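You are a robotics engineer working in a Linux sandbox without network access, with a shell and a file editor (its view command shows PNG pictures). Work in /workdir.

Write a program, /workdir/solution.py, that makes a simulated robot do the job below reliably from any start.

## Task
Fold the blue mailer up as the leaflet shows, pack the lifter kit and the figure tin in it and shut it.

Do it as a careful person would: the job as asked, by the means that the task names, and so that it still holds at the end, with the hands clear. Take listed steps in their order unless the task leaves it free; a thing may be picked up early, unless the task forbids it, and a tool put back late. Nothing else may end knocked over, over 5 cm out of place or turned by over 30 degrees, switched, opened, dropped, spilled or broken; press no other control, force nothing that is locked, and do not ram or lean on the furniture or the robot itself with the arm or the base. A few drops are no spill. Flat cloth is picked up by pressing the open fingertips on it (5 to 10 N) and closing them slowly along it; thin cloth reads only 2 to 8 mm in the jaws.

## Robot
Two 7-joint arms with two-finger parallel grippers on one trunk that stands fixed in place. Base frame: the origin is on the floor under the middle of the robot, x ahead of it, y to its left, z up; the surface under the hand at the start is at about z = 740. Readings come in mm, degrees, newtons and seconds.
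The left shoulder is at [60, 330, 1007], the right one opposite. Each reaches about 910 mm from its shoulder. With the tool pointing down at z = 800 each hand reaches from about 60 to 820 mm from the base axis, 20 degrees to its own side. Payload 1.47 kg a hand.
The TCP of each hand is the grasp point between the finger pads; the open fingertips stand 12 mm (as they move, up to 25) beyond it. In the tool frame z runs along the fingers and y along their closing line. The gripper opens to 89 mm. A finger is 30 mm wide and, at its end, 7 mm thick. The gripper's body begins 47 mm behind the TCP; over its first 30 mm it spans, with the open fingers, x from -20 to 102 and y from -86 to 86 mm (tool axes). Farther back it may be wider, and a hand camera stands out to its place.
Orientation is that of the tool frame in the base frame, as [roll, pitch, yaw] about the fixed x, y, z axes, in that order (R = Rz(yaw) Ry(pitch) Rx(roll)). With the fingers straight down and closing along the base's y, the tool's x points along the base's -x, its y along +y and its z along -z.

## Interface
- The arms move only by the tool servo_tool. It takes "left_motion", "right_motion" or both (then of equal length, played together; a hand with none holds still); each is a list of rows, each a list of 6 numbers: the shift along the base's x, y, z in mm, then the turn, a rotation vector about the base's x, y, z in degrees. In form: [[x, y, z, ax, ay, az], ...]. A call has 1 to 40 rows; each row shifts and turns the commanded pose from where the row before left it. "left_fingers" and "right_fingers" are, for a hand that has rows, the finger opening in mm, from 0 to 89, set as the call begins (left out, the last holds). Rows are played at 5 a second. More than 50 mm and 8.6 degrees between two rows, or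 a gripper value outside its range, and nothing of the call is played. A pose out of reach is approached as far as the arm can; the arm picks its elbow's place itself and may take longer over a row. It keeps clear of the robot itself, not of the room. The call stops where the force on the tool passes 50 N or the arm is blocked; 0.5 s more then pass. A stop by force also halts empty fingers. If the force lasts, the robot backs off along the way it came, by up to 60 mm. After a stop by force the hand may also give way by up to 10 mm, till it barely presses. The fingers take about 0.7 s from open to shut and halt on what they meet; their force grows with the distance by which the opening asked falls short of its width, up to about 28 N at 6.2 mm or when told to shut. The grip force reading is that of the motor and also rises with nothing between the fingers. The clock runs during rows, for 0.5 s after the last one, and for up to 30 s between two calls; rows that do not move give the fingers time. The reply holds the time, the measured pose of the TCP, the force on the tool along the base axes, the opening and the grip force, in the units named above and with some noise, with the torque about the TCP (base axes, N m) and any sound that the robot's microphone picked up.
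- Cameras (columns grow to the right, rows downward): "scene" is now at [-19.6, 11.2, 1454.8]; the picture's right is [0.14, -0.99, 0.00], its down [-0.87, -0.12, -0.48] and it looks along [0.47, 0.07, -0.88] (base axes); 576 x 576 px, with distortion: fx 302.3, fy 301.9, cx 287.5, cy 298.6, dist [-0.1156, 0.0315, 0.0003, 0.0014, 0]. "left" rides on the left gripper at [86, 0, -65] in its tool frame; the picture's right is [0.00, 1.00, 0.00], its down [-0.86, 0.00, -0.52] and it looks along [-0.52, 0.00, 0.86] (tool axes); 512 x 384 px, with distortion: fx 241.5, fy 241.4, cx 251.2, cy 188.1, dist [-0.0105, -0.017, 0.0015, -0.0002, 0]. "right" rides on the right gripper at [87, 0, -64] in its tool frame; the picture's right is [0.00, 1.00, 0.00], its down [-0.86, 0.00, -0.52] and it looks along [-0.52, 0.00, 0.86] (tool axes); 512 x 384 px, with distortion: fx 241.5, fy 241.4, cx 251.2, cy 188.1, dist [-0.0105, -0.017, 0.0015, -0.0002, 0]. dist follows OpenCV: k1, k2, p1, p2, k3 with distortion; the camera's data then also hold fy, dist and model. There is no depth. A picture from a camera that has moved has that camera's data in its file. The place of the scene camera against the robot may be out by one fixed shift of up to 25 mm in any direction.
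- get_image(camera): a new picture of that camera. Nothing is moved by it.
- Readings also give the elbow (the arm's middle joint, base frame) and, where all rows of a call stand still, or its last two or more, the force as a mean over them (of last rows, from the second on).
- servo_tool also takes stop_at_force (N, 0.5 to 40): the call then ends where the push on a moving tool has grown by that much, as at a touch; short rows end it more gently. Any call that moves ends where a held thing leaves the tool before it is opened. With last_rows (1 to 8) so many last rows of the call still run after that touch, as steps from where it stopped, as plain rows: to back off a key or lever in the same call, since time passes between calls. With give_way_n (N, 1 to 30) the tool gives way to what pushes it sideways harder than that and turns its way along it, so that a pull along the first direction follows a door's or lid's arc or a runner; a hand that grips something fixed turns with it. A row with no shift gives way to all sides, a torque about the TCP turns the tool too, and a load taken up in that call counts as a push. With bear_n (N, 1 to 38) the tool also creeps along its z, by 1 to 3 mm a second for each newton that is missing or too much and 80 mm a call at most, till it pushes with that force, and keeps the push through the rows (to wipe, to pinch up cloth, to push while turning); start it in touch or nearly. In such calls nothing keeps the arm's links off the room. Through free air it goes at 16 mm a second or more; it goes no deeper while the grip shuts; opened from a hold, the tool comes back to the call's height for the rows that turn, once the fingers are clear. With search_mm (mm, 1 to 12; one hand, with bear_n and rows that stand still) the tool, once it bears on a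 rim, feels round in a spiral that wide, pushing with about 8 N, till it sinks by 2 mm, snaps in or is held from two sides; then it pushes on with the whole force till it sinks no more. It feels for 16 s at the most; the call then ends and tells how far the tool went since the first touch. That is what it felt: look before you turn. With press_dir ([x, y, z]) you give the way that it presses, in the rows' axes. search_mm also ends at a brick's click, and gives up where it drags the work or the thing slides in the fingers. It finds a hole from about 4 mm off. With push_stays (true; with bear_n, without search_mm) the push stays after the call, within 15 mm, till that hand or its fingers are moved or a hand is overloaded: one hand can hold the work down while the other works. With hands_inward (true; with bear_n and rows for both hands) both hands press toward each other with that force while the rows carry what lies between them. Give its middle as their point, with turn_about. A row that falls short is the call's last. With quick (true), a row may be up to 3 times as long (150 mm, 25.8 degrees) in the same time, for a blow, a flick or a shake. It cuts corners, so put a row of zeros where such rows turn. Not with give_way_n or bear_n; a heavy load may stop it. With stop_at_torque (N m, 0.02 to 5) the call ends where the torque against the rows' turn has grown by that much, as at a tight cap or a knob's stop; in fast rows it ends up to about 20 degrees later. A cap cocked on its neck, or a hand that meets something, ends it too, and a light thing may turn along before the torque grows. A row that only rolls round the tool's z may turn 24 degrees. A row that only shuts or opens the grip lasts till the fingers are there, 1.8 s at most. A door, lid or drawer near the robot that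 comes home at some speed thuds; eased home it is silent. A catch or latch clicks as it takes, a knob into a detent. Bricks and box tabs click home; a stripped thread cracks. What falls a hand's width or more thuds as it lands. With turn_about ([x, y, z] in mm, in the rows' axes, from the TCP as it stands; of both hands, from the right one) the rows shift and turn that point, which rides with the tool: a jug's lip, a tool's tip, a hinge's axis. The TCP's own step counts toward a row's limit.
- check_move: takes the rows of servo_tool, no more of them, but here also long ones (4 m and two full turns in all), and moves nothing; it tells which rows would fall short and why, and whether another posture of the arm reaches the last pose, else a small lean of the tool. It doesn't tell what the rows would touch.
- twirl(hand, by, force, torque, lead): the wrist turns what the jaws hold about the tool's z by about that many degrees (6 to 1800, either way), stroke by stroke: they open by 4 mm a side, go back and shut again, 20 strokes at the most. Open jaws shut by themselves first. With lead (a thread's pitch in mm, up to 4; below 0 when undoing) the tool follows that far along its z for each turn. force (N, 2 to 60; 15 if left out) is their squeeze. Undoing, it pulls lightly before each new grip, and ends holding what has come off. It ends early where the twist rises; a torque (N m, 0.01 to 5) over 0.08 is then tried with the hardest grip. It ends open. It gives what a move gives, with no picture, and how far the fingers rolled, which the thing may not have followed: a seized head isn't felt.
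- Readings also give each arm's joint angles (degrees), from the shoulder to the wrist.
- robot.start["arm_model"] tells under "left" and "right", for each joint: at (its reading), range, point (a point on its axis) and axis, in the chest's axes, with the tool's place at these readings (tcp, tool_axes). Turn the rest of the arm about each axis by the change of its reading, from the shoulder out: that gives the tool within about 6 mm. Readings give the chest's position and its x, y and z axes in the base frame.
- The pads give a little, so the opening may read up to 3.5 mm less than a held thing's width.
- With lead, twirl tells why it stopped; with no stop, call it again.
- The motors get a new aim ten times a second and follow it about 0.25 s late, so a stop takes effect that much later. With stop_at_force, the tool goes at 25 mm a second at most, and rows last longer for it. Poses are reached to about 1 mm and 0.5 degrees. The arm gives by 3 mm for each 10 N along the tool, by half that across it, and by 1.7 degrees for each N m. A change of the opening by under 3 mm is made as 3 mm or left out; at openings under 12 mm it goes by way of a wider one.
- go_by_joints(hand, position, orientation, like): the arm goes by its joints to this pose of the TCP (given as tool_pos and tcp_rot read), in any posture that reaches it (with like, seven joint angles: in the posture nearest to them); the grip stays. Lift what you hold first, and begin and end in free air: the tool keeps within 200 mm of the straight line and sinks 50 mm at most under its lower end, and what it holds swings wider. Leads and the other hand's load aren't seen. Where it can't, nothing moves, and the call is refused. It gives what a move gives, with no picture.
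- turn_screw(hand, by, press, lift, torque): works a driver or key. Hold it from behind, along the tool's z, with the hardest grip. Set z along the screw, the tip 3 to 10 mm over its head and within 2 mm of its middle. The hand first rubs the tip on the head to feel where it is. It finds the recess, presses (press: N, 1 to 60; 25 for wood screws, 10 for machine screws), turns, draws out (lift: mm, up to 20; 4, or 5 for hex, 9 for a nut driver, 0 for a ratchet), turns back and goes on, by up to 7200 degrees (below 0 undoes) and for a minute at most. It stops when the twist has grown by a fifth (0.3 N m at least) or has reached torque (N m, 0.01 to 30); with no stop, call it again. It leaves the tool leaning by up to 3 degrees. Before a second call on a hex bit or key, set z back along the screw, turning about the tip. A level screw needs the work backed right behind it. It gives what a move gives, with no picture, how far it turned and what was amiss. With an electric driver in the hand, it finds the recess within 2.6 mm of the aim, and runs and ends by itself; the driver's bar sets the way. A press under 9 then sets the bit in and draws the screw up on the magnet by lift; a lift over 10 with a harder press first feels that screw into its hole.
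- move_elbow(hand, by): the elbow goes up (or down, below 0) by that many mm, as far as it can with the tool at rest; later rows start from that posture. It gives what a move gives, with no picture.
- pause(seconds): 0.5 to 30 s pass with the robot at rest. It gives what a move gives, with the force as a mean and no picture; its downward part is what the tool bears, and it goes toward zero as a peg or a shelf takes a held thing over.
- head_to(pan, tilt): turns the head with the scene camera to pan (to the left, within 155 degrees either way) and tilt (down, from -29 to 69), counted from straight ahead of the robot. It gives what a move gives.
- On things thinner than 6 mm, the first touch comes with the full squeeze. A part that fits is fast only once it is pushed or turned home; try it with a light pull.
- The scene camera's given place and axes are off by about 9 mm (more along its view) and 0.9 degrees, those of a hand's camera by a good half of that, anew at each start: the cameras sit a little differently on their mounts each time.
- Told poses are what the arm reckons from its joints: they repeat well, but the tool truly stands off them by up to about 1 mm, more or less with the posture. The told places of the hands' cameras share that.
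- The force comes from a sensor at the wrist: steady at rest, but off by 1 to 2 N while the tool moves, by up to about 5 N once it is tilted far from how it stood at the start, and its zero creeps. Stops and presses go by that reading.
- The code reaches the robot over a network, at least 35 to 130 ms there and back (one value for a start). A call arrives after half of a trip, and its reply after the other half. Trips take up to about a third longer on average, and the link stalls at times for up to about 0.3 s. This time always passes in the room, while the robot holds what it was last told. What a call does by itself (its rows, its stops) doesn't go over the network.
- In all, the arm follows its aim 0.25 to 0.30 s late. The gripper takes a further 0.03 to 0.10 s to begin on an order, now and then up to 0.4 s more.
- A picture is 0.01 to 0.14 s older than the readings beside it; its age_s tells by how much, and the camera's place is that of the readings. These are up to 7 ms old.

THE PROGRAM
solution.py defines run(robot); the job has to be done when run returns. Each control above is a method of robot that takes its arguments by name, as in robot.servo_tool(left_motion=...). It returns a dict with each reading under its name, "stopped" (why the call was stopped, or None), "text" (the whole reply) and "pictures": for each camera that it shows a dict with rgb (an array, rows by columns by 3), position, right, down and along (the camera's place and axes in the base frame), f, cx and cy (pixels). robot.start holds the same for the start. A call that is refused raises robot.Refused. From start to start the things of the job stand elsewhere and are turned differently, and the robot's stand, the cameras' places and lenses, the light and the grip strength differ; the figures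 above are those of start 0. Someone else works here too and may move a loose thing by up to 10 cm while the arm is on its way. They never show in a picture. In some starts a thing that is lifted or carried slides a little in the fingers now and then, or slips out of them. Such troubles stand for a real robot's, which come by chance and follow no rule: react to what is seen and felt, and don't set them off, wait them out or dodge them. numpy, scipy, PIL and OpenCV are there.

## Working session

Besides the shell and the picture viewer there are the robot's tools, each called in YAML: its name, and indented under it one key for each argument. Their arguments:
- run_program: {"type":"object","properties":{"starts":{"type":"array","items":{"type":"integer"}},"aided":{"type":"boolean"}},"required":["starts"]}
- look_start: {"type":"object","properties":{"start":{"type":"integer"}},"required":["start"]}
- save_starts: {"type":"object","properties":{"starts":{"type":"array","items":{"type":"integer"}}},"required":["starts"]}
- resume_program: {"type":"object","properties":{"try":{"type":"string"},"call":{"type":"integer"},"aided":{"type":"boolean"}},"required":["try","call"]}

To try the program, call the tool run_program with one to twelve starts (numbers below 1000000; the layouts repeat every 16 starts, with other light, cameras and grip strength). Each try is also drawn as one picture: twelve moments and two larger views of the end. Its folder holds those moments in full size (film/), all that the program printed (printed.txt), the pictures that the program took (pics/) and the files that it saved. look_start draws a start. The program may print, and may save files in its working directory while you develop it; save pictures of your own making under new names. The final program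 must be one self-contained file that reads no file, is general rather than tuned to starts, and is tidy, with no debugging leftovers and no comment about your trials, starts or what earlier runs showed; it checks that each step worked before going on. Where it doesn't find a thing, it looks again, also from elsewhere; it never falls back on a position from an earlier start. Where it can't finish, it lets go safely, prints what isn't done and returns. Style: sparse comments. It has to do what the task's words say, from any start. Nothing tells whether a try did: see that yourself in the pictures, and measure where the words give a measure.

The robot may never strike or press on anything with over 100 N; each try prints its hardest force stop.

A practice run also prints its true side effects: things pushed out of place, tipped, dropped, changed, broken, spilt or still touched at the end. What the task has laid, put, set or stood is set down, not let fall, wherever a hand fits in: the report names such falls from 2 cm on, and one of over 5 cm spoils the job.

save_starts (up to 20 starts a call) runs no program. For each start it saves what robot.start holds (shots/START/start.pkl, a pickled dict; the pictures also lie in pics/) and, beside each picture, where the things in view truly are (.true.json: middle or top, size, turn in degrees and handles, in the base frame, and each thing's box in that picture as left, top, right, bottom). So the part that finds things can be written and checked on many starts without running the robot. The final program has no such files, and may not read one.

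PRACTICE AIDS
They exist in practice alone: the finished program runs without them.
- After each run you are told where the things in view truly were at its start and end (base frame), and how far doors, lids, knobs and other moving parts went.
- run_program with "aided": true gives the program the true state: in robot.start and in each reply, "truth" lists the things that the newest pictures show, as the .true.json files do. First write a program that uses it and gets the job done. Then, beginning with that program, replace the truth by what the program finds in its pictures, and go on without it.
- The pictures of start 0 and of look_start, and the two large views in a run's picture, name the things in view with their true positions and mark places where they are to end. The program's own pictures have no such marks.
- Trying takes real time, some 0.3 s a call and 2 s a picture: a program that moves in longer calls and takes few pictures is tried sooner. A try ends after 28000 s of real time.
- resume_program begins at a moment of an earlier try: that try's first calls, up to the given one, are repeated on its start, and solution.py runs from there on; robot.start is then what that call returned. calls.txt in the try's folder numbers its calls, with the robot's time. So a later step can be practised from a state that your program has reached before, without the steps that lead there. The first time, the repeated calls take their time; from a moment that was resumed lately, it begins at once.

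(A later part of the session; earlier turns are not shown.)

```bash
cd /workdir; cat src/b_eyes.py
```

```text
class Eyes:
    """Keeps the mailer's place and hinge angles, by fitting the card to the edges in pictures."""

    CAMERAS = "left", "right", "scene"

    def __init__(self, robot):
        self.robot, self.card = robot, Card()
        self.place = vec(400, 150, 0)
        self.angles = dict.fromkeys(self.card.names, 0)
        self.mounts = np.zeros((3, 7))
        self.tints = dict.fromkeys(self.CAMERAS, 0.66)
        self.fixed = {"floor"}
        self.survey, self.goods = [], {}
        self.inland = self.room = None

    def frame(self):
        return vec(*self.place[:2], TABLE), turn(Z, self.place[2])

    def state(self):
        return np.r_[self.place, list(self.angles.values())]

    def keep(self, state):
        self.place = state[:3]
        self.angles.update(zip(self.card.names, state[3:]))

    def view(self, camera):
        picture = self.robot.get_image(camera=camera)["pictures"][camera]
        return View(camera, picture, self.mounts[self.CAMERAS.index(camera)], self.tints[camera])

    def fit(self, views, state, slack, play, reaches):
        """Robust least squares; `slack` and `play` tell how far the state and the mounts may be expected to be out."""
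        size = len(state)
        start = np.r_[state, self.mounts.ravel()]
        now, stiffness = start.copy(), np.r_[slack, np.ravel(play)] ** -2.0
        for reach in reaches:
            rotations, shifts = folded = self.card.fold(now[:size])
            axes = np.einsum("nij,nj->ni", rotations, self.card.axes)
            pivots = np.einsum("nij,nj->ni", rotations, self.card.pivots) + shifts
            normal, pull = np.diag(stiffness), stiffness * (start - now)
            for view in views:
                match, (eye, sight) = view.match(self.card, folded, reach), view.pose()
                moment = np.radians(np.cross(match.points, match.gain))
                slope, first = np.zeros((len(moment), len(now))), size + 7 * self.CAMERAS.index(view.camera)
                slope[:, :2] = match.gain[:, :2]
                slope[:, 2] = moment[:, 2] - np.radians(np.cross(vec(*now[:2], 0), match.gain)[:, 2])
                slope[:, 3:size] = moment @ axes.T - np.radians(match.gain @ np.cross(axes, pivots).T)
                slope[:, 3:size] *= self.card.carries[match.panel, :-1]
                slope[:, first:first + 7] = np.c_[-match.gain @ sight, (np.radians(np.cross(eye, match.gain)) - moment) @ sight,
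                                                  np.ones(len(moment))]
                weight = 0.3 * match.merit / (1 + (4 * match.offset / reach) ** 2)
                normal += slope.T @ (weight[:, None] * slope)
                pull += slope.T @ (weight * match.offset)
            now += np.linalg.solve(normal, pull)
            self.mounts[:] = now[size:].reshape(3, 7)
        return now[:size]

    def support(self, views, state, reach=3):
        """How many edge points the pictures bear out, and how many they deny."""
        folded = self.card.fold(state)
        matches = [view.match(self.card, folded, reach) for view in views]
        return sum(match.merit.sum() for match in matches), sum(match.against.sum() for match in matches)

    def search(self, views, state, yaws):
        """The place at which the card's shadow, cast from each camera onto the table, covers most blue."""
        maps = [view.from_above(view.layers[..., 1] - view.layers[..., 2]) for view in views]
        best = -np.inf, state
        for yaw in yaws:
            rotations, shifts = self.card.fold(np.r_[state[:2], yaw, state[3:]])
            score = 0
            for view, seen in zip(views, maps):
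                eye, shadow = view.pose()[0], np.zeros((201, 201), np.float32)
                for outline, rotation, shift in zip(self.card.outlines, rotations, shifts):
                    rays = outline @ rotation.T + shift - eye
                    flat = eye[:2] + rays[:, :2] * (eye[2] - TABLE) / np.maximum(-rays[:, 2:], 30) - state[:2]
                    cv2.fillPoly(shadow, [np.int32(np.round(flat[:, ::-1] / CELL + 100))], 1)
                score = score + cv2.filter2D(seen, -1, shadow, borderType=cv2.BORDER_CONSTANT)
            cell = np.unravel_index(score[:170].argmax(), score.shape)
            if score[cell] > best[0]:
                best = score[cell], np.r_[GRID[cell][:2], yaw, state[3:]]
        return best[1]

    def find_blank(self):
        for pan, tilt in ((12, 60), (-15, 55), (40, 55)):
            self.robot.head_to(pan=pan, tilt=tilt)
            view = self.view("scene")
            state = self.search([view], self.state(), range(-180, 180, 4))
            state = self.fit([view], state, [10, 10, 5] + [1e-3] * len(self.angles), np.full((3, 7), 1e-3), (8, 6, 4, 4))
            borne_out, denied = self.support([view], state, 5)
            if borne_out > max(90, 2 * denied):
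                self.keep(state)
                self.survey = [view]
                return
        raise Failed("the flat mailer is not to be seen")

    def collect(self, camera):
        self.survey.append(self.view(camera))

    def calibrate(self):
        """Finds how the cameras sit on their mounts, and the card's tint in each; returns whether all views agree."""
        fixed, hands = [1e-3] * len(self.angles), self.survey[1:]
        play = [[5, 5, 5, 0.6, 0.6, 0.6, 1]] * 2 + [[20, 20, 20, 1, 1, 1, 0.3]]
        state = self.search(hands, self.state(), self.place[2] + np.arange(-6, 7, 2))
        self.mounts[2, :3] += self.survey[0].pose()[1].T @ np.r_[(state - self.state())[:2], 0]
        state = self.fit(self.survey, state, [30, 30, 10] + fixed, play, (14, 14, 10, 10, 7, 5, 4, 3, 3, 3))
        self.keep(state)
        origin, axes = self.frame()
        face = origin + np.moveaxis(np.mgrid[-100:250:10, -60:61:10, 3:4], 0, -1)[:, :, 0] @ axes.T
        for camera in self.CAMERAS:
            tints = np.ravel([sample(view.tint, view.project(face)) for view in self.survey if view.camera == camera])
            self.tints[camera] = float(np.median(tints[(tints > 0) & (tints < 0.85)]))
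        return all(borne_out > 3 * denied for borne_out, denied in (self.support([view], state) for view in self.survey))

    def scan(self, views, state, hinge):
        index = 3 + self.card.names.index(hinge)
        angles = state[index] + np.arange(-150, 151, 1.5 if hinge in ("back", "lid") else 3)
        best = -np.inf, state
        for angle in angles[(angles > (-110 if hinge == "lid" else -12)) & (angles < 125)]:
            trial = state.copy()
            trial[index] = angle
            score = np.subtract(*self.support(views, trial, 5)) - 0.04 * abs(angle - state[index])
            if score > best[0]:
                best = score, trial
        return best[1]

    def refine(self, views, state, hinges):
        slack = [8, 8, 4] + [8 if name in hinges else 0.01 if name in self.fixed else 2.5 for name in self.angles]
        play = [[0.7, 0.7, 0.7, 0.1, 0.1, 0.1, 0.2]] * 2 + [[4, 4, 4, 0.3, 0.3, 0.3, 0.2]]
        mounts = self.mounts.copy()
        state = self.fit(views, state, slack, play, (9, 7))
        for hinge in hinges:
            state = self.scan(views, state, hinge)
        self.mounts[:] = mounts
        state = self.fit(views, state, slack, play, (8, 6, 4, 3, 3, 3))
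        support = self.support(views, state)
        self.mounts[:] = mounts
        return state, *support

    def track(self, hinges):
        """Measures the mailer anew; the named hinges may stand anywhere. Returns whether it was found."""
        views, expected = [self.view(camera) for camera in self.CAMERAS], self.state()
        best = self.refine(views, expected, hinges)
        for loose in hinges, [name for name in self.angles if name in hinges or name not in self.fixed]:
            if best[1] > max(250, 12 * best[2]):
                break
            other = self.refine(views, self.search(views, expected, expected[2] + np.arange(-40, 41, 4)), loose)
            if other[1] - other[2] > 1.1 * (best[1] - best[2]) + 15:
                best = other
        self.quality = best[1:]
        if best[1] < max(100, 2.5 * best[2]):
            return False
        self.keep(best[0])
        return True

    def spot(self, name, view, foot=10):
        """Fits the thing's rounded box to the patch of its colour: its foot's middle and its heading, or None."""
        size, eye = vec(*GOODS[name]), view.pose()[0]
        redness, yellowness = np.moveaxis(-np.diff(np.log(view.rgb + 4)), 2, 0)
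        if name == "lifter kit":
            mask, radius = (yellowness > 0.55) & (yellowness > redness + 0.38) & (redness > -0.1), 1
        else:
            mask, radius = (redness > 0.35) & (redness > yellowness + 0.12), 2.5
        _, labels = cv2.connectedComponents(cv2.dilate(np.uint8(mask), np.ones((3, 3))))
        corners = (np.argwhere(np.ones((2, 2, 2))) - 0.5) * (size - 2 * radius) + size * Z / 2
        ways = np.array([cos(np.arange(0, 360, 10)), sin(np.arange(0, 360, 10))])
        best = 1.5, None
        for label in np.flatnonzero(np.bincount(labels[mask], minlength=1) > 60):
            pixels = cv2.convexHull(np.float32(np.argwhere((labels == label) & mask)[:, ::-1]))[:, 0]
            rays = view.rays(pixels)
            top = eye + rays * (TABLE + foot + size[2] - eye[2]) / np.minimum(rays[:, 2:], -0.05)
            middle, sides, angle = cv2.minAreaRect(np.float32(top[:, :2]))
            if not 0.6 < max(sides) / size[0] < 1.6 or read_map(self.inland, vec(*middle)) < 0:
                continue

            def misses(guess):
                points = guess[:3] + corners @ turn(Z, guess[3]).T
                rounding = radius * view.picture["f"] / np.linalg.norm(points - eye, axis=1, keepdims=True)
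                gaps = (view.project(points) @ ways + rounding).max(0) - (pixels @ ways).max(0) - guess[4]
                return np.r_[gaps / (1 + gaps ** 2) ** 0.25, (guess[2] - TABLE - foot) / 4, 2 * (guess[4] - 0.5)]

            found = least_squares(misses, [*middle, TABLE + foot, angle + 90 * (sides[0] < sides[1]), 0.5])
            if np.linalg.norm(found.fun) / 6 < best[0]:
                best = np.linalg.norm(found.fun) / 6, (found.x[:3], found.x[3])
        self.miss = best[0]
        return best[1]

    def find_good(self, name, cameras, foot=10):
        for camera in cameras:
            found = self.spot(name, self.view(camera), foot)
            if found:
                self.goods[name] = found
                return True
        return False

    def map_table(self):
        """Notes, from the survey's scene picture, how far each spot lies from the table's edge and from other things."""
        view = self.survey[0]
        red, green, blue = np.moveaxis(np.log(view.from_above(view.rgb) + 4), 2, 0)
        origin, axes = self.frame()
        blank = np.uint8(self.card.panel_at((GRID - origin) @ axes) >= 0)
        near = cv2.distanceTransform(1 - blank, cv2.DIST_L2, 3) * CELL
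        off = [part - np.median(part[(near > 10) & (near < 60)]) for part in (red - green, green - blue, green)]
        wood = (np.abs(off[0]) < 0.14) & (np.abs(off[1]) < 0.25) & (off[2] > -0.6)
        wood = cv2.morphologyEx(np.uint8(wood), cv2.MORPH_OPEN, np.ones((3, 3))) > 0
        _, labels = cv2.connectedComponents(np.uint8(wood | (near < 10)), connectivity=4)
        free = labels == labels[blank > 0][0]
        table = np.zeros_like(blank)
        cv2.fillConvexPoly(table, cv2.convexHull(np.argwhere(free & wood)[:, ::-1].astype(np.int32)), 1)
        things = cv2.morphologyEx(table & ~free, cv2.MORPH_OPEN, np.ones((7, 7)))
        self.inland, self.room = depth_map(table), depth_map(1 - things)
        for name in GOODS:
            self.goods[name] = self.spot(name, view)

    def clear_place(self, flat):
        """The place that suits the arms best, with room for the card and the hands."""
        places = np.moveaxis(np.mgrid[300:481:10, 50:281:10, -12:13:2], 0, -1).reshape(-1, 3).astype(float)
        x, y, yaw = places.T

        def lack(depths, points, margin):
            u, v = np.transpose(points)[..., None]
            spots = np.stack([x + u * cos(yaw) - v * sin(yaw), y + u * sin(yaw) + v * cos(yaw)], -1)
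            return np.maximum(margin - read_map(depths, spots).min(0), 0)

        goods = np.zeros(GRID.shape[:2], np.uint8)
        for name, found in self.goods.items():
            if found:
                goods |= (np.abs((GRID - found[0]) @ turn(Z, found[1]))[..., :2] < np.divide(GOODS[name][:2], 2)).all(-1)
        end = 270 if flat else 215
        reach = [(u, v) for u in (-50, 0, 50) for v in (-228, 228)] + [(end, v) for v in (-70, 0, 70)]
        reach += [(u, v) for u in (-110, 110, 190) for v in (-135, 135)]
        cost = lack(self.room, reach, 14) + lack(self.inland, [(-DEPTH, -WIDTH), (-DEPTH, WIDTH)], 30)
        if not flat:
            cost += lack(depth_map(1 - goods), [(-60, -290), (-24, -290), (12, -290), (-90, -240), (90, -240)], 15)
        strain = ((x - 395) / 15) ** 2 + ((y - 140) / 30) ** 2 + (yaw / 1.5) ** 2
        return places[np.argmin(3 * cost + strain + np.hypot(x - self.place[0], y - self.place[1]) / 20)]
```

```bash
cd /workdir; cat src/c_arms.py src/z_dev.py
```

```text
class Arms:
    """Plays paths of poses given in the mailer's frame."""

    def __init__(self, robot):
        self.robot = robot
        self.reply = robot.start
        self.origin, self.axes = vec(0, 0, TABLE), np.eye(3)
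        self.aim = {side: self.measured(side) for side in HAND}
        self.clicked = self.short = False

    def measured(self, side):
        angles = self.reply[HAND[side] + "_tcp_rot"]
        return (vec(*self.reply[HAND[side] + "_tool_pos"]),
                Rotation.from_euler("xyz", angles, degrees=True).as_matrix())

    def local(self, pose):
        return self.axes.T @ (pose[0] - self.origin), self.axes.T @ pose[1]

    def pose(self, side):
        return self.local(self.aim[side])

    def position(self, side):
        return self.local(self.measured(side))[0]

    def force(self, side):
        return self.axes.T @ self.reply[HAND[side] + "_ft_force"]

    def opening(self, side):
        return self.reply[HAND[side] + "_gripper_width"]

    def holds_card(self, side):
        return 1.5 < self.opening(side) < 5.5

    def rows(self, paths, step):
        rows = {side: [] for side in paths}
        for k in range(max(map(len, paths.values()))):
            legs = {}
            for side, path in paths.items():
                position, rotation = path[min(k, len(path) - 1)]
                old, new = self.aim[side], (self.origin + self.axes @ position, self.axes @ rotation)
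                legs[side] = np.r_[new[0] - old[0], Rotation.from_matrix(new[1] @ old[1].T).as_rotvec(degrees=True)]
                self.aim[side] = new
            size = max(max(np.linalg.norm(leg[:3]) / step, np.linalg.norm(leg[3:]) / 8) for leg in legs.values())
            count = max(1, int(np.ceil(size - 1e-6)))
            for side, leg in legs.items():
                rows[side] += [(leg / count).tolist()] * count
        return rows

    def play(self, paths, fingers=None, step=40, **options):
        """Returns whether the paths were played to their end."""
        rows = self.rows(paths, step)
        options.update({HAND[side] + "_fingers": float(width) for side, width in (fingers or {}).items()})
        for first in range(0, max(map(len, rows.values())), 40):
            motion = {HAND[side] + "_motion": part[first:first + 40] for side, part in rows.items()}
            self.reply = self.robot.servo_tool(**motion, **options)
            self.clicked |= "click" in str(self.reply.get("heard"))
            self.short = "out of reach" in self.reply["text"]
            if self.reply["stopped"] or self.short or "bear_n" in options:
                self.aim.update({side: self.measured(side) for side in paths})
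                return not (self.reply["stopped"] or self.short)
        return True

    def move(self, side, path, fingers=None, **options):
        return self.play({side: path}, None if fingers is None else {side: fingers}, **options)

    def nudge(self, side, *by, **options):
        return self.move(side, [shifted(self.pose(side), *by)], **options)

    def travel(self, paths, fingers=None):
        """A move that ends in free air, where the measured pose is the commanded one."""
        done = self.play(paths, fingers)
        self.aim.update({side: self.measured(side) for side in paths})
        return done

    def fly(self, side, path, fingers=None):
        return self.travel({side: path}, None if fingers is None else {side: fingers})

    def stretch(self, side, pose):
        """The distance from the shoulder to the wrist."""
        wrist = self.origin + self.axes @ backed(pose, 247)[0]
        return np.linalg.norm(wrist - vec(60, 330 * side, 1007))

    def elbow_out(self, side):
        joints = self.reply[HAND[side] + "_joint angles"]
        return joints[1] > 10 and joints[2] > 20

    def level_elbow(self, side):
        hand = HAND[side]
        by = ELBOW - self.reply[hand + "_elbow"][2]
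        if abs(by) > 25:
            self.reply = self.robot.move_elbow(hand=hand, by=float(by))
            self.aim[side] = self.measured(side)

    def set_posture(self, side):
        """Puts the elbow outward, in the one posture from which the hand reaches across the robot."""
        hand = HAND[side]
        self.reply = self.robot.go_by_joints(hand=hand, position=self.reply[hand + "_tool_pos"],
                                             orientation=self.reply[hand + "_tcp_rot"], like=POSTURE)
        self.aim[side] = self.measured(side)

    def grip(self, side, width):
        self.move(side, [self.pose(side)] * 4, width)
        return self.opening(side)

    def touch(self, side, depth, force=2):
        """Goes down slowly; returns whether it met something."""
        return not self.nudge(side, 0, 0, -depth, step=1.5, stop_at_force=force)

    def bear(self, side, force):
        self.nudge(side, 0, 0, 0, bear_n=force, push_stays=True, press_dir=[0, 0, -1])

    def wait(self, seconds):
        self.reply = self.robot.pause(seconds=seconds)




# ---- development shim ----
import sys, pickle, time
np.set_printoptions(precision=1, suppress=True, linewidth=200)
def truth_name(h):
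    if isinstance(h,str): return {'front':'front wall','back':'back wall','lid':'lid','tuck':'tuck flap'}[h]
    s=HAND[h[1]]
    if h[0]=='ear': return f"{s} {'back' if h[2]>0 else 'front'} ear"
    return s+' '+{'outer':'outer wall','top':'wall top','inner':'inner wall','wing':'lid wing'}[h[0]]
def short(k): return ''.join(w[0] for w in k.split()[:-1])+k.split()[-1][:3]
class Spy:
    def __init__(s,robot):
        s.r=robot; s.start=robot.start; s.Refused=robot.Refused; s.n=0; s.rec=[]; s.log=[]; s.job=None; s.T={}; s.stamp={}
    def where(s):
        f=sys._getframe(2); w=[]
        while f:
            if f.f_locals.get('self').__class__.__name__=='Job': w.append(f'{f.f_code.co_name}:{f.f_lineno}')
            f=f.f_back
        return '<'.join(w[:2])
    def __getattr__(s,name):
        def call(**kw):
            o=getattr(s.r,name)(**kw); s.n+=1; w=s.where()
            if name=='get_image':
                T={t['name'].replace('blue mailer ',''):t for t in o.get('truth') or []}; s.T.update(T); s.stamp.update({k:s.n for k in T})
                s.rec.append(dict(n=s.n,cam=kw['camera'],where=w,truth=T,angles=dict(s.job.angles),place=np.array(s.job.eyes.place),reply={k:v for k,v in o.items() if k.startswith(('left_','right_'))}))
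            elif name=='go_by_joints': print(s.n,w,o['text'][:200],o[kw['hand']+'_joint angles'])
            elif name=='servo_tool':
                s.log.append(dict(n=s.n,where=w,kw=kw,o={k:v for k,v in o.items() if k not in('pictures','truth')}))
                a=s.job.arms; t=''
                for side,h in HAND.items():
                    if h+'_motion' in kw:
                        p=a.axes.T@(np.array(o[h+'_tool_pos'])-a.origin)
                        t+=f" {h[0]}{p} e{p-a.pose(side)[0]} F{a.axes.T@o[h+'_ft_force']} w{o[h+'_gripper_width']} j{np.round(o[h+'_joint angles']).astype(int)}"
                x=[l for l in o['text'].split('\n') if 'out of reach' in l or 'heard' in l]
                st=o['stopped'] and ('touch' if 'stop_at_force' in kw and 'limit' not in o['stopped'] and 'left the' not in o['stopped'] else '!!'+o['stopped'][:110])
                print(s.n,w,t,st or '',*['!!'+l[:200] if 'reach' in l else l for l in x])
            return o
        return call
_look=Job.look
def look(self,*h,**k):
    r=_look(self,*h,**k); s=self.arms.robot
    new={k:t for k,t in s.T.items() if s.stamp[k]>s.n-3}; m=new.get('blue mailer')
    err=m and np.r_[self.eyes.place[:2]-m['centre'][:2],self.eyes.place[2]-m['yaw']-90]
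    print(s.n,'LOOK',sys._getframe(1).f_code.co_name,self.eyes.place,'err',err,'|',' '.join(f"{short(truth_name(k))}={self.angles[k]:.0f}" for k in h if k!='rise'),'| true',' '.join(f"{short(k)}={t['now']:.0f}" for k,t in sorted(new.items()) if 'now' in t and abs(t['now'])>1.5 and (abs(t['now']-90)>4.5 or any(truth_name(x)==k for x in h if x!='rise'))),m and m['tilt'] and f"tilt={m['tilt']}" or '')
    return r
Job.look=look
_init=Job.__init__
def init(self,robot): robot.job=self; _init(self,robot)
Job.__init__=init
_run=run
def run(robot):
    s=Spy(robot)
    try: _run(s)
    finally: pickle.dump(s.rec,open('rec.pkl','wb')); pickle.dump(s.log,open('log.pkl','wb')); print('.'*1500)
```

```bash
cd /workdir; cat src/d_steps.py
```

```text
def park_pose(side):
    """In the base frame, clear of the scene camera's view."""
    return vec(400, 390 * side, TABLE + 320), pointing(-side * V - U / 2, 15 * side)


def rest_pose(side, middle):
    """In the base frame, with the mailer in the hand camera's view."""
    return vec(np.clip(middle[0] - 20, 345, 430), middle[1] + 200 * side, TABLE + 260), pointing(-side * V, 55 * side)


def ready_pose(side):
    return vec(-24, 230 * side, 190), pointing(-U, 45 * side)


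def front_grip(angle, sink=0):
    """Holds the front wall, folded to an angle."""
    pivot = vec(-DEPTH, 0, SKIN - sink)
    return swing((pivot + vec(0, -30 - LEAN / 3, 59.4), pointing(V, -LEAN)), pivot, V, angle - 90)


def wall_grip(side, front=90, v=40, lean=45):
    """Holds the upright front wall from one side, out of the other hand's way."""
    pose = vec(-DEPTH, v * side, 60), pointing(-side * V, lean * side)
    return swing(pose, vec(-DEPTH, 0, SKIN), V, front - 90)


def tuck_grip(side, back=90, lid=0, tuck=0):
    pose = vec(DEPTH, 35 * side, 216), pointing(-side * V, 30 * side)
    pose = swing(pose, vec(DEPTH, 0, RIM + LID), V, -tuck)
    pose = swing(pose, vec(DEPTH, 0, RIM), V, -lid)
    return swing(pose, vec(DEPTH, 0, SKIN), V, 90 - back)


def flap_push(side, root, toward, angle, radius, gap=0):
    """A shut finger against a flap that swings on an upright crease, from sideways to `toward` u."""
    along = vec(toward * sin(angle), side * cos(angle), 0)
    normal = vec(-toward * cos(angle), side * sin(angle), 0)
    offset = SKIN + 15 * abs(normal[0]) + 4.6 * abs(normal[1]) + gap
    return tip(root + radius * along + offset * normal, pointing(-U, 45 * side))


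def lid_point(lid, back_from_tuck, gap=0):
    """A point on the lid's outer face."""
    along, normal = vec(-sin(lid), 0, cos(lid)), vec(cos(lid), 0, sin(lid))
    return vec(DEPTH, -15, RIM) + (LID - back_from_tuck) * along + (SKIN + gap) * normal


def lid_push(lid, back_from_tuck, opening, tilt=0, gap=0):
    """The rear finger of the open jaws on the lid."""
    rotation = turn(V, -tilt) @ pointing(V)
    return tip(lid_point(lid, back_from_tuck, gap), rotation, opening, np.sign(rotation[0, 1]))


def lid_wedge(lid, tuck):
    """One fingertip on the lid and one on the tuck flap: the pose and the opening."""
    along, normal = vec(-sin(lid + tuck), 0, cos(lid + tuck)), vec(cos(lid + tuck), 0, sin(lid + tuck))
    span = lid_point(lid, 38) - (lid_point(lid, 0, -SKIN) + 30 * along + SKIN * normal)
    opening = np.linalg.norm(span)
    return lid_push(lid, 38, opening, np.degrees(np.arctan2(span[2], span[0]))), opening


def tries(trouble, count=3):
    """Counts attempts; the caller leaves the loop once one has worked."""
    yield from range(count)
    raise Failed(trouble)


class Job:
    def __init__(self, robot):
        self.arms = Arms(robot)
        self.eyes = Eyes(robot)
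        self.angles = self.eyes.angles

    def look(self, *hinges):
        self.eyes.track(hinges)
        self.arms.origin, self.arms.axes = self.eyes.frame()

    def rest(self, ways):
        """Takes hands by the given ways to where their cameras see the mailer."""
        arms = self.arms
        goals = {side: arms.local(rest_pose(side, arms.origin)) for side in ways}
        arms.travel({side: way + [goals[side]] for side, way in ways.items()})
        arms.travel({side: [goal] * 2 for side, goal in goals.items()}, dict.fromkeys(ways, 89))
        for side, goal in goals.items():
            if not arms.elbow_out(side):
                arms.fly(side, [shifted(goal, 0, 0, 90)])
                arms.set_posture(side)
                arms.fly(side, [goal])
            arms.level_elbow(side)

    def pin(self, side, point, rotation, force):
        arms = self.arms
        arms.fly(side, [tip(point + 30 * Z, rotation), tip(point + 11 * Z, rotation)], 0)
        if not arms.touch(side, 16):
            raise Failed("the card is not under the finger")
        arms.bear(side, force)

    def pinch(self, side, where, opening, *hinges):
        arms = self.arms
        for _ in tries("the card is not in the jaws"):
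            pose = where()
            arms.fly(side, [shifted(backed(pose, 70), 0, 0, 20), backed(pose, 55)], opening)
            arms.move(side, [pose])
            arms.grip(side, 0)
            if arms.holds_card(side):
                return
            self.let_go(side, opening)
            self.look(*hinges)

    def let_go(self, side, opening):
        self.arms.grip(side, opening)
        away = backed(self.arms.pose(side), 70)
        self.rest({side: [away, (vec(away[0][0], 170 * side, 270), away[1])]})

    def survey(self):
        arms = self.arms
        arms.travel({side: [arms.local(park_pose(side))] for side in HAND}, {LEFT: 89, RIGHT: 89})
        for side in HAND:
            arms.set_posture(side)
            arms.level_elbow(side)
        self.eyes.find_blank()
        for side in HAND:
            middle = self.eyes.frame()[0]
            for camera, sideways, back in ((-U - side * V / 3, 10, 0), (U - side * V / 2, 10, -15), (-side * V, 31, 0)):
                rotation = pointing(camera, side * sideways, back)
                position = middle + vec(20, 0, 0) - rotation @ (vec(86, 0, -65) + 300 * vec(-0.52, 0, 0.86))
                stretch = (position - 247 * rotation[:, 2] - vec(60, 330 * side, 0)) * vec(1, 1, 0)
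                position -= stretch * max(0, 1 - 540 / np.linalg.norm(stretch))
                arms.fly(side, [arms.local((position, rotation))])
                self.eyes.collect(HAND[side])
            arms.fly(side, [arms.local(park_pose(side))])
        self.eyes.calibrate()
        arms.origin, arms.axes = self.eyes.frame()
        self.rest({LEFT: [], RIGHT: []})
        self.look()

    def lift_front_edge(self, v):
        """Raises the floor about the back crease with one fingertip, then grips the front wall."""
        arms, reach, start = self.arms, 2 * DEPTH + WALL, self.angles["floor"]

        def under(angle, push, beyond, opening=85):
            lean = np.interp(angle, [35, 70], [0, LEAN])
            rotation = turn(V, np.interp(angle, [35, 80], [-3, -10])) @ pointing(V, -lean)
            point = DEPTH - reach * cos(angle) + push, v, SKIN + reach * sin(angle)
            return tip(point, rotation, opening, -1, beyond=beyond)

        flat = start < 2.5
        start = 0 if flat else start
        above = under(start, -6, -3 if flat else 6)
        arms.fly(RIGHT, [shifted(above, 0, 0, 30), above], 85)
        if flat:
            arms.touch(RIGHT, 7, 1.5)
            arms.nudge(RIGHT, 0, 0, -1)
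        slack = arms.force(RIGHT)[0]
        arms.nudge(RIGHT, 7, 0, 0, step=2)
        for _ in range(5):
            if slack - arms.force(RIGHT)[0] > 3.5:
                break
            arms.nudge(RIGHT, 1.5, 0, 0)
        push, _, height = arms.pose(RIGHT)[0] - under(start, 0, 0)[0]

        def lifting(angle):
            return under(angle, np.interp(angle, [0, 20, 40, 80], [push, push + 2, push + 2, 3]),
                         np.interp(angle, [35, 80], [-height, 24]))

        arms.move(RIGHT, [lifting(start + a) for a in np.r_[0.3, 0.7, 1.2, 2:13]], step=8)
        if slack - arms.force(RIGHT)[0] < 1.5:
            return False
        arms.move(RIGHT, [lifting(a) for a in np.r_[sweep(start + 12, 40, 1.5), sweep(40, 80, 3)]], step=12)
        arms.move(RIGHT, [under(80, 3, 24, 50)] * 3, 50)
        arms.move(RIGHT, [self.floor_grip(80)] * 4, 0, step=8)
        return arms.holds_card(RIGHT)

    @staticmethod
    def floor_grip(floor):
        pose = front_grip(np.interp(floor, [45, 80], [90, 80]))
        return shifted(pose, 2 * DEPTH * (1 - cos(floor)), 0, 2 * DEPTH * sin(floor))

    def fold_front_wall(self):
        arms, leaning = self.arms, pointing(U, 40, 15)
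        arms.travel({LEFT: [(vec(60, 110, 170), pointing(-V)), (vec(85, 30, 100), leaning)],
                     RIGHT: [(vec(-90, -90, 170), pointing(V)), (vec(-80, -30, 120), pointing(V))]}, {LEFT: 0})
        self.look()
        self.pin(LEFT, vec(92, -20, 0), leaning, 20)
        for attempt in tries("the front edge does not come up", 4):
            if self.lift_front_edge(-30 - 4 * attempt):
                break
            arms.fly(RIGHT, [shifted(arms.pose(RIGHT), -10, 0, 30), (vec(-90, -30, 170), pointing(V))], 85)
            self.look("floor")
        arms.wait(2)
        arms.move(RIGHT, [self.floor_grip(a) for a in sweep(80, 45, 4)])
        self.rest({LEFT: [shifted(arms.pose(LEFT), 0, 20, 40), (vec(70, 200, 160), leaning),
                          (vec(70, 230, 240), pointing(U - V, 40))]})
        arms.move(RIGHT, [self.floor_grip(a) for a in sweep(45, 0, 5)])
        self.angles.update(floor=0, front=90, back=33)
        self.look("back")
        self.slide_to(RIGHT, self.eyes.clear_place(flat=True))
        for attempt in tries("the front wall does not stay up"):
            if attempt:
                self.pinch(RIGHT, lambda: front_grip(self.angles["front"]), 40, "front")
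            over = 147 + 2 * attempt
            arms.move(RIGHT, [front_grip(a, np.interp(a, [138, 147], [0, 4]))
                              for a in np.r_[sweep(90, 138, 4), sweep(138, over, 2)]])
            arms.wait(4 + 3 * attempt)
            arms.move(RIGHT, [front_grip(a) for a in sweep(over, 87, 6)])
            self.let_go(RIGHT, 40)
            self.angles.update(front=86, back=30)
            self.look("front", "back")
            if self.angles["front"] > 80:
                break

    def slide_to(self, side, goal):
        """Slides the mailer over the table by its front wall, first away from the goods."""
        arms, held, start = self.arms, self.arms.pose(side), self.eyes.place
        aside = start + np.r_[arms.axes[:2, 1] * 20, 0]
        path = []
        for place in [aside] + [aside + (goal - aside) * k for k in sweep(0, 1, 0.1)]:
            axes = turn(Z, place[2])
            path.append(arms.local((vec(*place[:2], arms.origin[2]) + axes @ held[0], axes @ held[1])))
        arms.move(side, path, step=15)
        self.eyes.place = goal
        self.look("back")

    def fold_back_wall(self):
        arms, leaning = self.arms, pointing(-U, -40)

        def behind(angle, radius=200):
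            point = (DEPTH + radius * cos(angle) + SKIN * sin(angle), -20,
                     SKIN + radius * sin(angle) - SKIN * cos(angle))
            return tip(point, pointing(-U, 20, np.interp(radius, [60, 200], [15, 0])), across=15)

        inward = [behind(a, r) for a, r in zip(np.linspace(132, 140, 8), np.linspace(200, 55, 8))]
        for attempt in tries("the back wall does not stay up"):
            now = self.angles["back"] + 0.7 * self.angles["lid"]
            end, start = DEPTH + (WALL + LID + TUCK) * cos(now) + 12, max(now - 15, 10)
            arms.travel({RIGHT: [(vec(-10, -170, 110), leaning)],
                         LEFT: [(vec(120, 150, 260), pointing(-U - V, 30)), tip((end, -20, 230), pointing(-U, 20), across=15)]},
                        {LEFT: 0, RIGHT: 0})
            self.pin(RIGHT, vec(0, -138, 0), leaning, 18)
            arms.move(LEFT, [tip((end, -20, 205 * sin(start)), pointing(-U, 20), across=15)]
                      + [behind(a, np.interp(a, [15, 40], [205, 200])) for a in sweep(start, 132, 4)]
                      + inward + [behind(a, 55) for a in sweep(140, 149 + 2 * attempt, 3)])
            arms.wait(4 + 3 * attempt)
            arms.move(LEFT, inward[::-1] + [behind(a) for a in sweep(132, 75, 8)])
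            self.rest({LEFT: [(vec(140, 60, 290), pointing(-U, 20)), (vec(100, 220, 290), pointing(-U - V, 30))],
                       RIGHT: [shifted(arms.pose(RIGHT), 0, -10, 40), ready_pose(RIGHT)]})
            self.angles["back"] = 81
            self.look("front", "back")
            if self.angles["back"] > 74:
                break

    def fold_flap(self, side, root, toward, radii, over):
        def pushing(angle, gap=0):
            radius = np.interp(angle, [0, 60, 90, 137], radii)
            return flap_push(side, root, toward, angle, radius, gap)

        arms, start = self.arms, pushing(0, 14)
        arms.fly(side, [ready_pose(side), shifted(start, 0, 70 * side, 50), shifted(start, 0, 40 * side, 0)], 0)
        arms.move(side, [start])
        arms.move(side, [pushing(a) for a in np.r_[0, sweep(0, over, 6)]], step=8)
        arms.wait(3)
        arms.fly(side, [pushing(a) for a in sweep(over, 84, 12)]
                 + [shifted(pushing(84), 0, 60 * side, 35), ready_pose(side)])

    def fold_ears(self, side):
        self.pinch(-side, lambda: wall_grip(-side, self.angles["front"]), 55, "front")
        self.arms.move(-side, [wall_grip(-side)], step=4)
        self.angles["front"] = 90
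        self.look("back")
        if side == RIGHT:
            self.slide_to(LEFT, self.eyes.clear_place(flat=False))
            self.rest({RIGHT: []})
        ears = [("ear", side, 1), ("ear", side, -1)]
        for attempt in tries(f"the {HAND[side]} ears do not stay in"):
            for ear, over in zip(ears, (163, 154)):
                if self.angles[ear] < 78:
                    root = vec(ear[2] * DEPTH, side * 85, 15)
                    self.fold_flap(side, root, -ear[2], [36, 28, 32, 43], over + 4 * attempt)
                    self.angles[ear] = 85
            self.rest({side: []})
            self.look("back", *ears)
            if all(self.angles[ear] >= 78 for ear in ears):
                break
        self.let_go(-side, 50)
        self.look("front", "back")

    def hold_tuck(self, side):
        def now(share=1):
            back, lid, tuck = (self.angles[name] for name in ("back", "lid", "tuck"))
            return tuck_grip(side, 90 + share * (back - 90), share * lid, share * tuck)

        self.pinch(side, now, 70, "back")
        self.arms.move(side, [now(share) for share in sweep(1, 0, 0.2)])
        self.angles.update(back=89, lid=0, tuck=0)
        self.look()

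    def roll_side(self, side, first):
        """Raises a side wall and rolls its inner wall over the ears; the other hand holds the tuck flap."""
        arms, leaning, upright = self.arms, pointing(-U, 45 * side), pointing(-U)

        def at(v, z, rotation, opening=0, finger=0):
            return tip((-24, side * v, z), rotation, opening, finger)

        def raising(angle, opening=0):
            return at(WIDTH + 113 * cos(angle) + 5 * sin(angle),
                      SKIN + 113 * sin(angle) - 5 * cos(angle) * min(1, angle / 45), leaning, opening, -side)

        def rolling(angle):
            radius, gap = np.interp(angle, [90, 180], [50, 42]), np.interp(angle, [90, 180], [SKIN, 3])
            rotation = pointing(-U, side * np.interp(angle, [90, 170], [45, 0]))
            return at(WIDTH + radius * cos(angle) + gap * sin(angle),
                      RIM + radius * sin(angle) - gap * cos(angle), rotation, 50, -side)

        held, steep = arms.pose(-side), pointing(-U, 30 * side)
        pivot, roll = (220, 4.5) if first else (WIDTH, 6.5)
        arms.fly(side, [ready_pose(side), at(236, 60, steep)], 0)
        arms.play({side: [at(236, 12, steep)], -side: [swing(held, vec(0, -side * pivot, 0), U, side * roll)]}, step=15)
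        arms.move(side, [at(218, 9, pointing(-U, 42 * side)), at(200, 8, leaning)], step=15)
        arms.move(-side, [shifted(held, 0, 0, -2)], step=5)
        arms.move(side, [raising(a) for a in sweep(4, 75, 4)])
        arms.move(side, [raising(75, w) for w in (17, 34, 50)] + [raising(a, 50) for a in sweep(75, 84, 3)], 50)
        arms.move(side, [rolling(a) for a in sweep(80, 180, 4)])
        arms.clicked = False
        arms.move(side, [at(v, z, upright, 50) for v, z in ((71, 40), (75, 30), (85, 20), (85, 10))], step=4)
        for attempt in tries(f"the {HAND[side]} wall does not click home"):
            if attempt:
                arms.move(side, [at(85, 80, upright, 50)] * 3 + [at(85, 10, upright, 50)], 50, step=10)
            for v, width in ((83, 28), (83, 16), (85, 0)):
                arms.move(side, [at(v, 10, upright, 50)] * 4, width)
            thickness = arms.opening(side)
            arms.grip(side, 40)
            arms.fly(side, [at(85, 80, upright, 40)])
            arms.grip(side, 0)
            arms.move(side, [shifted(at(85, 71, upright), 8 * attempt, 0, 0)])
            arms.nudge(side, 0, 0, -11 - attempt, step=1.5)
            arms.fly(side, [at(85, 85, upright)])
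            if arms.clicked and 7.5 < thickness < 12:
                break
        self.rest({side: [at(85, 110, upright), (vec(-24, 230 * side, 200), upright)]})
        arms.move(-side, [held])
        self.angles.update({("outer", side): 90, ("top", side): 90, ("inner", side): 90, "front": 89,
                            ("ear", side, 1): 90, ("ear", side, -1): 90})
        self.look(("outer", side))
        if self.angles["outer", side] < 80:
            raise Failed(f"the {HAND[side]} wall has not stayed up")

    def fold_wing(self, side):
        wing = "wing", side
        for attempt in tries(f"the {HAND[side]} wing does not stay in"):
            self.fold_flap(side, vec(DEPTH, side * 77, 122), -1, [42, 32, 36, 43], 159 + 4 * attempt)
            self.rest({side: []})
            self.angles[wing] = 89
            self.look(wing)
            if self.angles[wing] > 83:
                break

    def lay_lid_back(self):
        """Bends the tuck flap in and the lid back, so that a hand fits into the box."""
        arms = self.arms
        self.pinch(LEFT, lambda: wall_grip(LEFT, 90, 25, 15), 30)
        for attempt in tries("the lid does not stay back"):
            if attempt:
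                self.pinch(RIGHT, lambda: tuck_grip(RIGHT, 90, self.angles["lid"], self.angles["tuck"]), 50, "lid", "tuck")
                steps = [(self.angles["lid"], self.angles["tuck"]), (-85, 85)]
            else:
                steps = [(0, 0), (-85, 85)]
            arms.move(RIGHT, [tuck_grip(RIGHT, 90, *step) for step in
                              np.r_[np.linspace(*steps, 23), np.linspace((-85, 85), (-103, 135), 14)]])
            arms.wait(4 + 3 * attempt)
            arms.move(RIGHT, [tuck_grip(RIGHT, 90, *step) for step in np.linspace((-103, 135), (-47, 72), 14)])
            self.let_go(RIGHT, 50)
            self.angles.update(lid=-49, tuck=73)
            self.look("lid", "tuck")
            if self.angles["lid"] < -38 and self.angles["tuck"] > 60:
                break
        self.let_go(LEFT, 25)
        self.look()

    def pick(self, name):
        """Returns whether the thing is in the right hand."""
        arms, (_, width, height) = self.arms, GOODS[name]
        for hover in (170, 60, None):
            spot, heading = self.eyes.find_good(name)
            heading = (heading + 45) % 180 - 45
            rotation = arms.axes.T @ pointing(vec(cos(heading), sin(heading), 0))
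            middle = arms.local((spot, rotation))[0]
            if hover:
                arms.fly(RIGHT, [tip(middle + hover * Z, rotation)], width + 24)
        grasp = tip(middle + (height - 10) * Z, rotation, width)
        arms.move(RIGHT, [shifted(grasp, 0, 0, 30)])
        if arms.move(RIGHT, [grasp], step=5, stop_at_force=6) and abs(arms.grip(RIGHT, width - 5) - width) < 3.5:
            return True
        arms.grip(RIGHT, width + 24)
        return False

    def put_in(self, name, floor):
        arms, (_, width, height) = self.arms, GOODS[name]
        square, lift = pointing(V), height - 10
        (u, v, _), rotation = arms.pose(RIGHT)
        way = [((u, v, 36), rotation), ((-30, min(v, -185), 36), square), ((-30, -175, 36), square),
               ((-30, -160, 76), square), ((-30, -10, 76), square), ((0, 0, 72), square), ((0, 0, floor + 14), square)]
        if not arms.move(RIGHT, [tip(point + lift * Z, turned, width) for point, turned in way], step=20):
            return
        arms.move(RIGHT, [tip((0, 0, max(18, floor + lift - 2)), square, width)], step=2, stop_at_force=3)
        arms.grip(RIGHT, width + 5)
        arms.move(RIGHT, [tip((0, 0, 80), square, width)], step=20)
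        arms.fly(RIGHT, [tip((-30, -10, 110), square)])

    def pack(self, name, floor):
        arms = self.arms
        for _ in tries(f"the {name} is not in the box", 5):
            if self.pick(name):
                self.put_in(name, floor)
            (u, v, _), rotation = arms.pose(RIGHT)
            self.rest({RIGHT: [(vec(u, v, 200), rotation)]})
            self.look()
            u, v, z = arms.local((self.eyes.find_good(name)[0], np.eye(3)))[0]
            if abs(u) < 20 and abs(v) < 30 and z < floor + 10:
                break

    def hold_corner(self):
        """Presses on the left wall, with its outer edge nested between the fingertips."""
        arms, rotation = self.arms, pointing(-U, 60)

        def at(v, z):
            return tip((0, v, z), rotation, 10, np.sign(rotation[2, 1]))

        arms.fly(LEFT, [ready_pose(LEFT), at(150, 110), at(100, RIM + 4)], 10)
        arms.move(LEFT, [at(82.7, RIM + 4)], step=4)
        if not arms.touch(LEFT, 7):
            raise Failed("the left wall is not under the finger")
        arms.bear(LEFT, 15)
        arms.wait(1)

    def bring_lid_over(self):
        def behind(lid, gap=0):
            point = lid_point(lid, 15) if lid > 0 else lid_point(lid, 0, -SKIN) + vec(2 + gap, 0, -15)
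            return tip(point, pointing(-U, -25), across=15)

        arms = self.arms
        for _ in tries("the lid does not come over"):
            lid = min(self.angles["lid"], 0)
            start = behind(lid, 14)
            arms.fly(RIGHT, [(vec(40, -150, 260), pointing(V - U)), (vec(*start[0][:2], 250), start[1]), start], 0)
            arms.move(RIGHT, [behind(a) for a in sweep(lid - 3, 76, 4)])
            arms.wait(3)
            self.rest({RIGHT: [behind(a) for a in sweep(76, 15, 8)] + [shifted(behind(15), 0, 0, 70)]})
            self.angles["lid"] = 31
            self.look("lid", "tuck")
            if self.angles["lid"] > 18:
                break

    def tuck_in(self):
        """Bends the tuck flap under between two fingertips and presses the lid down; returns its height."""
        arms, lid = self.arms, min(self.angles["lid"], 40)
        start = lid_push(lid, 22, 80, gap=9)
        arms.fly(RIGHT, [shifted(start, 0, -60, 80), shifted(start, 0, 0, 50), start], 80)
        arms.move(RIGHT, [lid_push(lid + (48 - lid) * k, 22 + 16 * k, 80, -14 * k) for k in sweep(0, 1, 0.15)])
        for tuck in (68, 85, 102, 118):
            pose, opening = lid_wedge(48, tuck)
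            arms.move(RIGHT, [pose] * 2, opening)
        arms.move(RIGHT, [lid_wedge(a, 118)[0] for a in sweep(48, 68, 2)])
        pose, opening = lid_wedge(69, 100)
        arms.move(RIGHT, [pose] * 2, opening)
        arms.move(RIGHT, [lid_push(71, 38, 60)] * 2, 60)
        down = arms.move(RIGHT, [lid_push(a, 38, 60, -5) for a in sweep(71, 90, 2)], stop_at_force=10)
        arms.nudge(RIGHT, 0, 0, 28)
        if down or arms.position(RIGHT)[2] < 125:
            arms.fly(RIGHT, [tip((-38, 0, RIM + 22), pointing(V))] * 3 + [tip((-38, 0, RIM + 12), pointing(V))], 0)
            arms.touch(RIGHT, 16, 6)
            arms.wait(2)
        return arms.position(RIGHT)[2] - 24.5

    def shut(self):
        arms = self.arms
        self.hold_corner()
        self.look("lid", "tuck")
        self.bring_lid_over()
        for _ in tries("the lid is not shut"):
            height = self.tuck_in()
            self.rest({RIGHT: [shifted(arms.pose(RIGHT), 0, 0, 60), (vec(-30, -150, 220), pointing(V))]})
            self.angles.update(lid=91, tuck=89)
            self.look("lid")
            if height < RIM + 2 and self.angles["lid"] > 86:
                break
            self.look("lid", "tuck")
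        self.rest({LEFT: [shifted(arms.pose(LEFT), 0, 15, 20), ready_pose(LEFT)]})

    def work(self):
        self.survey()
        self.fold_front_wall()
        self.fold_back_wall()
        self.fold_ears(RIGHT)
        self.fold_ears(LEFT)
        self.hold_tuck(RIGHT)
        self.roll_side(LEFT, True)
        self.let_go(RIGHT, 70)
        self.look("back")
        self.hold_tuck(LEFT)
        self.roll_side(RIGHT, False)
        self.fold_wing(RIGHT)
        self.let_go(LEFT, 70)
        self.look()
        self.hold_tuck(RIGHT)
        self.fold_wing(LEFT)
        self.lay_lid_back()
        self.pack("lifter kit", 3)
        self.pack("figure tin", 22)
        self.shut()


def run(robot):
    try:
        Job(robot).work()
    except Failed as trouble:
        print("Not done:", trouble)
```

```bash
cd /workdir; ls runs | tail -20; grep -h -E '!!' runs/04[5-9]*/printed.txt runs/05*/printed.txt | sed -E 's/ [lr]\[.*j\[[^]]*\]//' | cut -c1-330 | head -50; cat dev/x1.py dev/x2.py
```

```text
037_start9
038_start9
039_start9
040_start9
041_start9
042_start9
043_start9
044_start9
045_start9
046_start9
047_start9
048_start13
049_start13
050_start0
050_start11
050_start2
050_start5
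051_start2
052_start5
053_start5
12 survey:285<work:574  r[  6.2 -10.8 219.3] e[  0.7 -20.8  14.8] F[-0.4  0.1 -0.1] w88.9 j7=-92  !!right hand out of reach, approached as far as the arm can: row 7 (row 7: the arm is stretched; short by 6.0 mm and 7.0 degrees)
14 survey:285<work:574  r[ 43.9   1.4 205.3] e[-10.9  -5.1   3.1] F[-0.3  0.2 -0.6] w88.9 j7=-2  !!right hand out of reach, approached as far as the arm can: row 12 (row 12: the arm is stretched; short by 4.0 mm and 4.0 degrees)
21 fold_front_wall:315<work:575  l[ 75.   64.1 130.2] e[-10.   34.1  30.2] F[-0.3 -0.1  0. ] w0.0 j7=-22 r[-139.3  -61.   135.8] e[ -9.3 -31.   35.8] F[-0.5  0.5 -0.2] w0.0 j7=-16  !!right hand out of reach, approached as far as the arm can: row 14 (row 14: joint 1 at its end (1 is at the shoulder); short by 9.0 mm and 0.0 degre
28 fold_front_wall:321<work:575  r[-138.9  -61.   134.3] e[-40.2 -31.  101. ] F[-0.2  0.3 -0.2] w0.0 j7=-16  !!right hand out of reach, approached as far as the arm can: row 1 (row 1: joint 1 at its end (1 is at the shoulder); short by 31.0 mm and 1.0 degrees)
31 pry_front_edge:298<fold_front_wall:325  r[-138.1  -61.3  130.5] e[-13.6 -31.3   7. ] F[-0.   0.3 -0.2] w0.0 j7=-16  !!right hand out of reach, approached as far as the arm can: row 1 (row 1: joint 1 at its end (1 is at the shoulder); short by 34.0 mm and 3.0 degrees)
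41 pry_front_edge:308<fold_front_wall:325  r[-111.1  -70.8  136.2] e[-30.2  -9.5 -79.2] F[-0.1  0.2 -0.4] w0.0 j7=-17  !!right hand out of reach, approached as far as the arm can: row 8 (row 8: joint 1 at its end (1 is at the shoulder); short by 3.0 mm and 0.0 degrees)
47 fold_front_wall:339<work:575  r[-116.6  -50.3  111.1] e[-32.3 -20.3  73.5] F[ 0.1  0.3 -0.3] w60.1 j7=-9  !!right hand out of reach, approached as far as the arm can: row 2 (row 2: joint 1 at its end (1 is at the shoulder); short by 11.0 mm and 3.0 degrees)
48 fold_front_wall:340<work:575  r[-115.1  -50.6  108.3] e[-168.4  -20.6  -59.1] F[-0.1  0.2 -0.1] w60.1 j7=-9  !!right hand out of reach, approached as far as the arm can: row 1 (row 1: joint 1 at its end (1 is at the shoulder); short by 34.0 mm and 4.0 degrees)
49 fold_front_wall:341<work:575  r[-112.3  -51.1  109.3] e[-135.6  -21.1  -52.1] F[ 0.   0.4 -0.1] w0.0 j7=-9  !!right hand out of reach, approached as far as the arm can: row 1 (row 1: joint 1 at its end (1 is at the shoulder); short by 5.0 mm and 0.0 degrees)
44 fold_front_wall:354<work:589   !!right hand out of reach, approached as far as the arm can: row 25 (row 25: the arm is stretched; short by 3.0 mm and 0.0 degrees)
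147 roll_side:475<work:594  !!stopped in row 4 (left hand): the held thing left the tool; the commanded pose is now the measured one
287 shut:559<work:607   !!right hand out of reach, approached as far as the arm can: row 15 (row 15: the arm is stretched; short by 11.0 mm and 2.0 degrees)
159 roll_side:487<work:615   !!left hand out of reach, approached as far as the arm can: row 3 (row 3: joint 2, 7 at its end (1 is at the shoulder); short by 16.0 mm and 1.0 degrees)
150 roll_side:487<work:615   !!left hand out of reach, approached as far as the arm can: row 4 (row 4: joint 2, 7 at its end (1 is at the shoulder); short by 6.0 mm and 0.0 degrees)
46 fold_front_wall:374<work:610   !!right hand out of reach, approached as far as the arm can: row 4 (row 4: the arm would meet the other arm; short by 21.0 mm and 0.0 degrees)
47 fold_front_wall:375<work:610   !!right hand out of reach, approached as far as the arm can: row 1 (row 1: the arm would meet the other arm; short by 11.0 mm and 1.0 degrees)

def work(self):
    arms=self.arms
    self.look()
    for (dx,dy,dyaw,N,cam) in ((20,50,20,8,-V),(0,-40,-20,4,-V),(10,30,15,12,-U)):
        R=pointing(cam)
        p=tip((30,0,0),R,89)
        arms.fly(LEFT,[shifted(p,0,0,90),shifted(p,0,0,10)],89)
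        arms.touch(LEFT,14)
        arms.bear(LEFT,N)
        held=arms.pose(LEFT); start=self.eyes.place.copy(); path=[]
        for k in sweep(0,1,0.1):
            place=start+k*vec(dx,dy,dyaw); axes=turn(Z,place[2])
            path.append(arms.local((vec(*place[:2],arms.origin[2])+axes@held[0],axes@held[1])))
        arms.move(LEFT,path,step=6,bear_n=N,press_dir=[0,0,-1])
        arms.nudge(LEFT,0,0,60)
        print('want',place); self.look()
Job.work=work

def work(self):
    arms=self.arms
    def upd():
        self.eyes.shot('scene'); self.eyes.truth(); arms.origin,arms.axes=self.eyes.frame(); print(self.eyes.place,self.eyes.T['blue mailer']['tilt'],self.eyes.T['front wall']['now'])
    upd(); reach=166.2
    arms.nudge(RIGHT,0,0,20)
    for tilt,dz,lift in ((-3,0,0),(-3,0.8,0),(-6,0,0),(-3,-1,1)):
        print('---',tilt,dz)
        R=turn(V,tilt)@pointing(V)
        start=tip((-114.7-5,-30,4),R,85,-1)
        arms.fly(RIGHT,[shifted(start,0,0,8),start],85)
        arms.touch(RIGHT,6.5,1.5)
        arms.nudge(RIGHT,0,0,dz)
        arms.nudge(RIGHT,6,0,0,step=2)
        arms.nudge(RIGHT,3,0,0,step=1)
        if not lift: arms.nudge(RIGHT,-9,0,0,step=4)
        else:
            foot=arms.pose(RIGHT)
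            for aa in (np.r_[0.3, 0.7, 1.2, 2:5],np.r_[5:12],np.r_[12:24],np.r_[24:36]):
                arms.move(RIGHT, [shifted(foot, reach * (1 - cos(a)) + 0.6 * np.sqrt(a), 0, reach * sin(a)) for a in aa], step=8)
                self.eyes.shot('right'); print(self.eyes.T['blue mailer']['tilt'],self.eyes.T['front wall']['now'])
        upd()
Job.work=work
```

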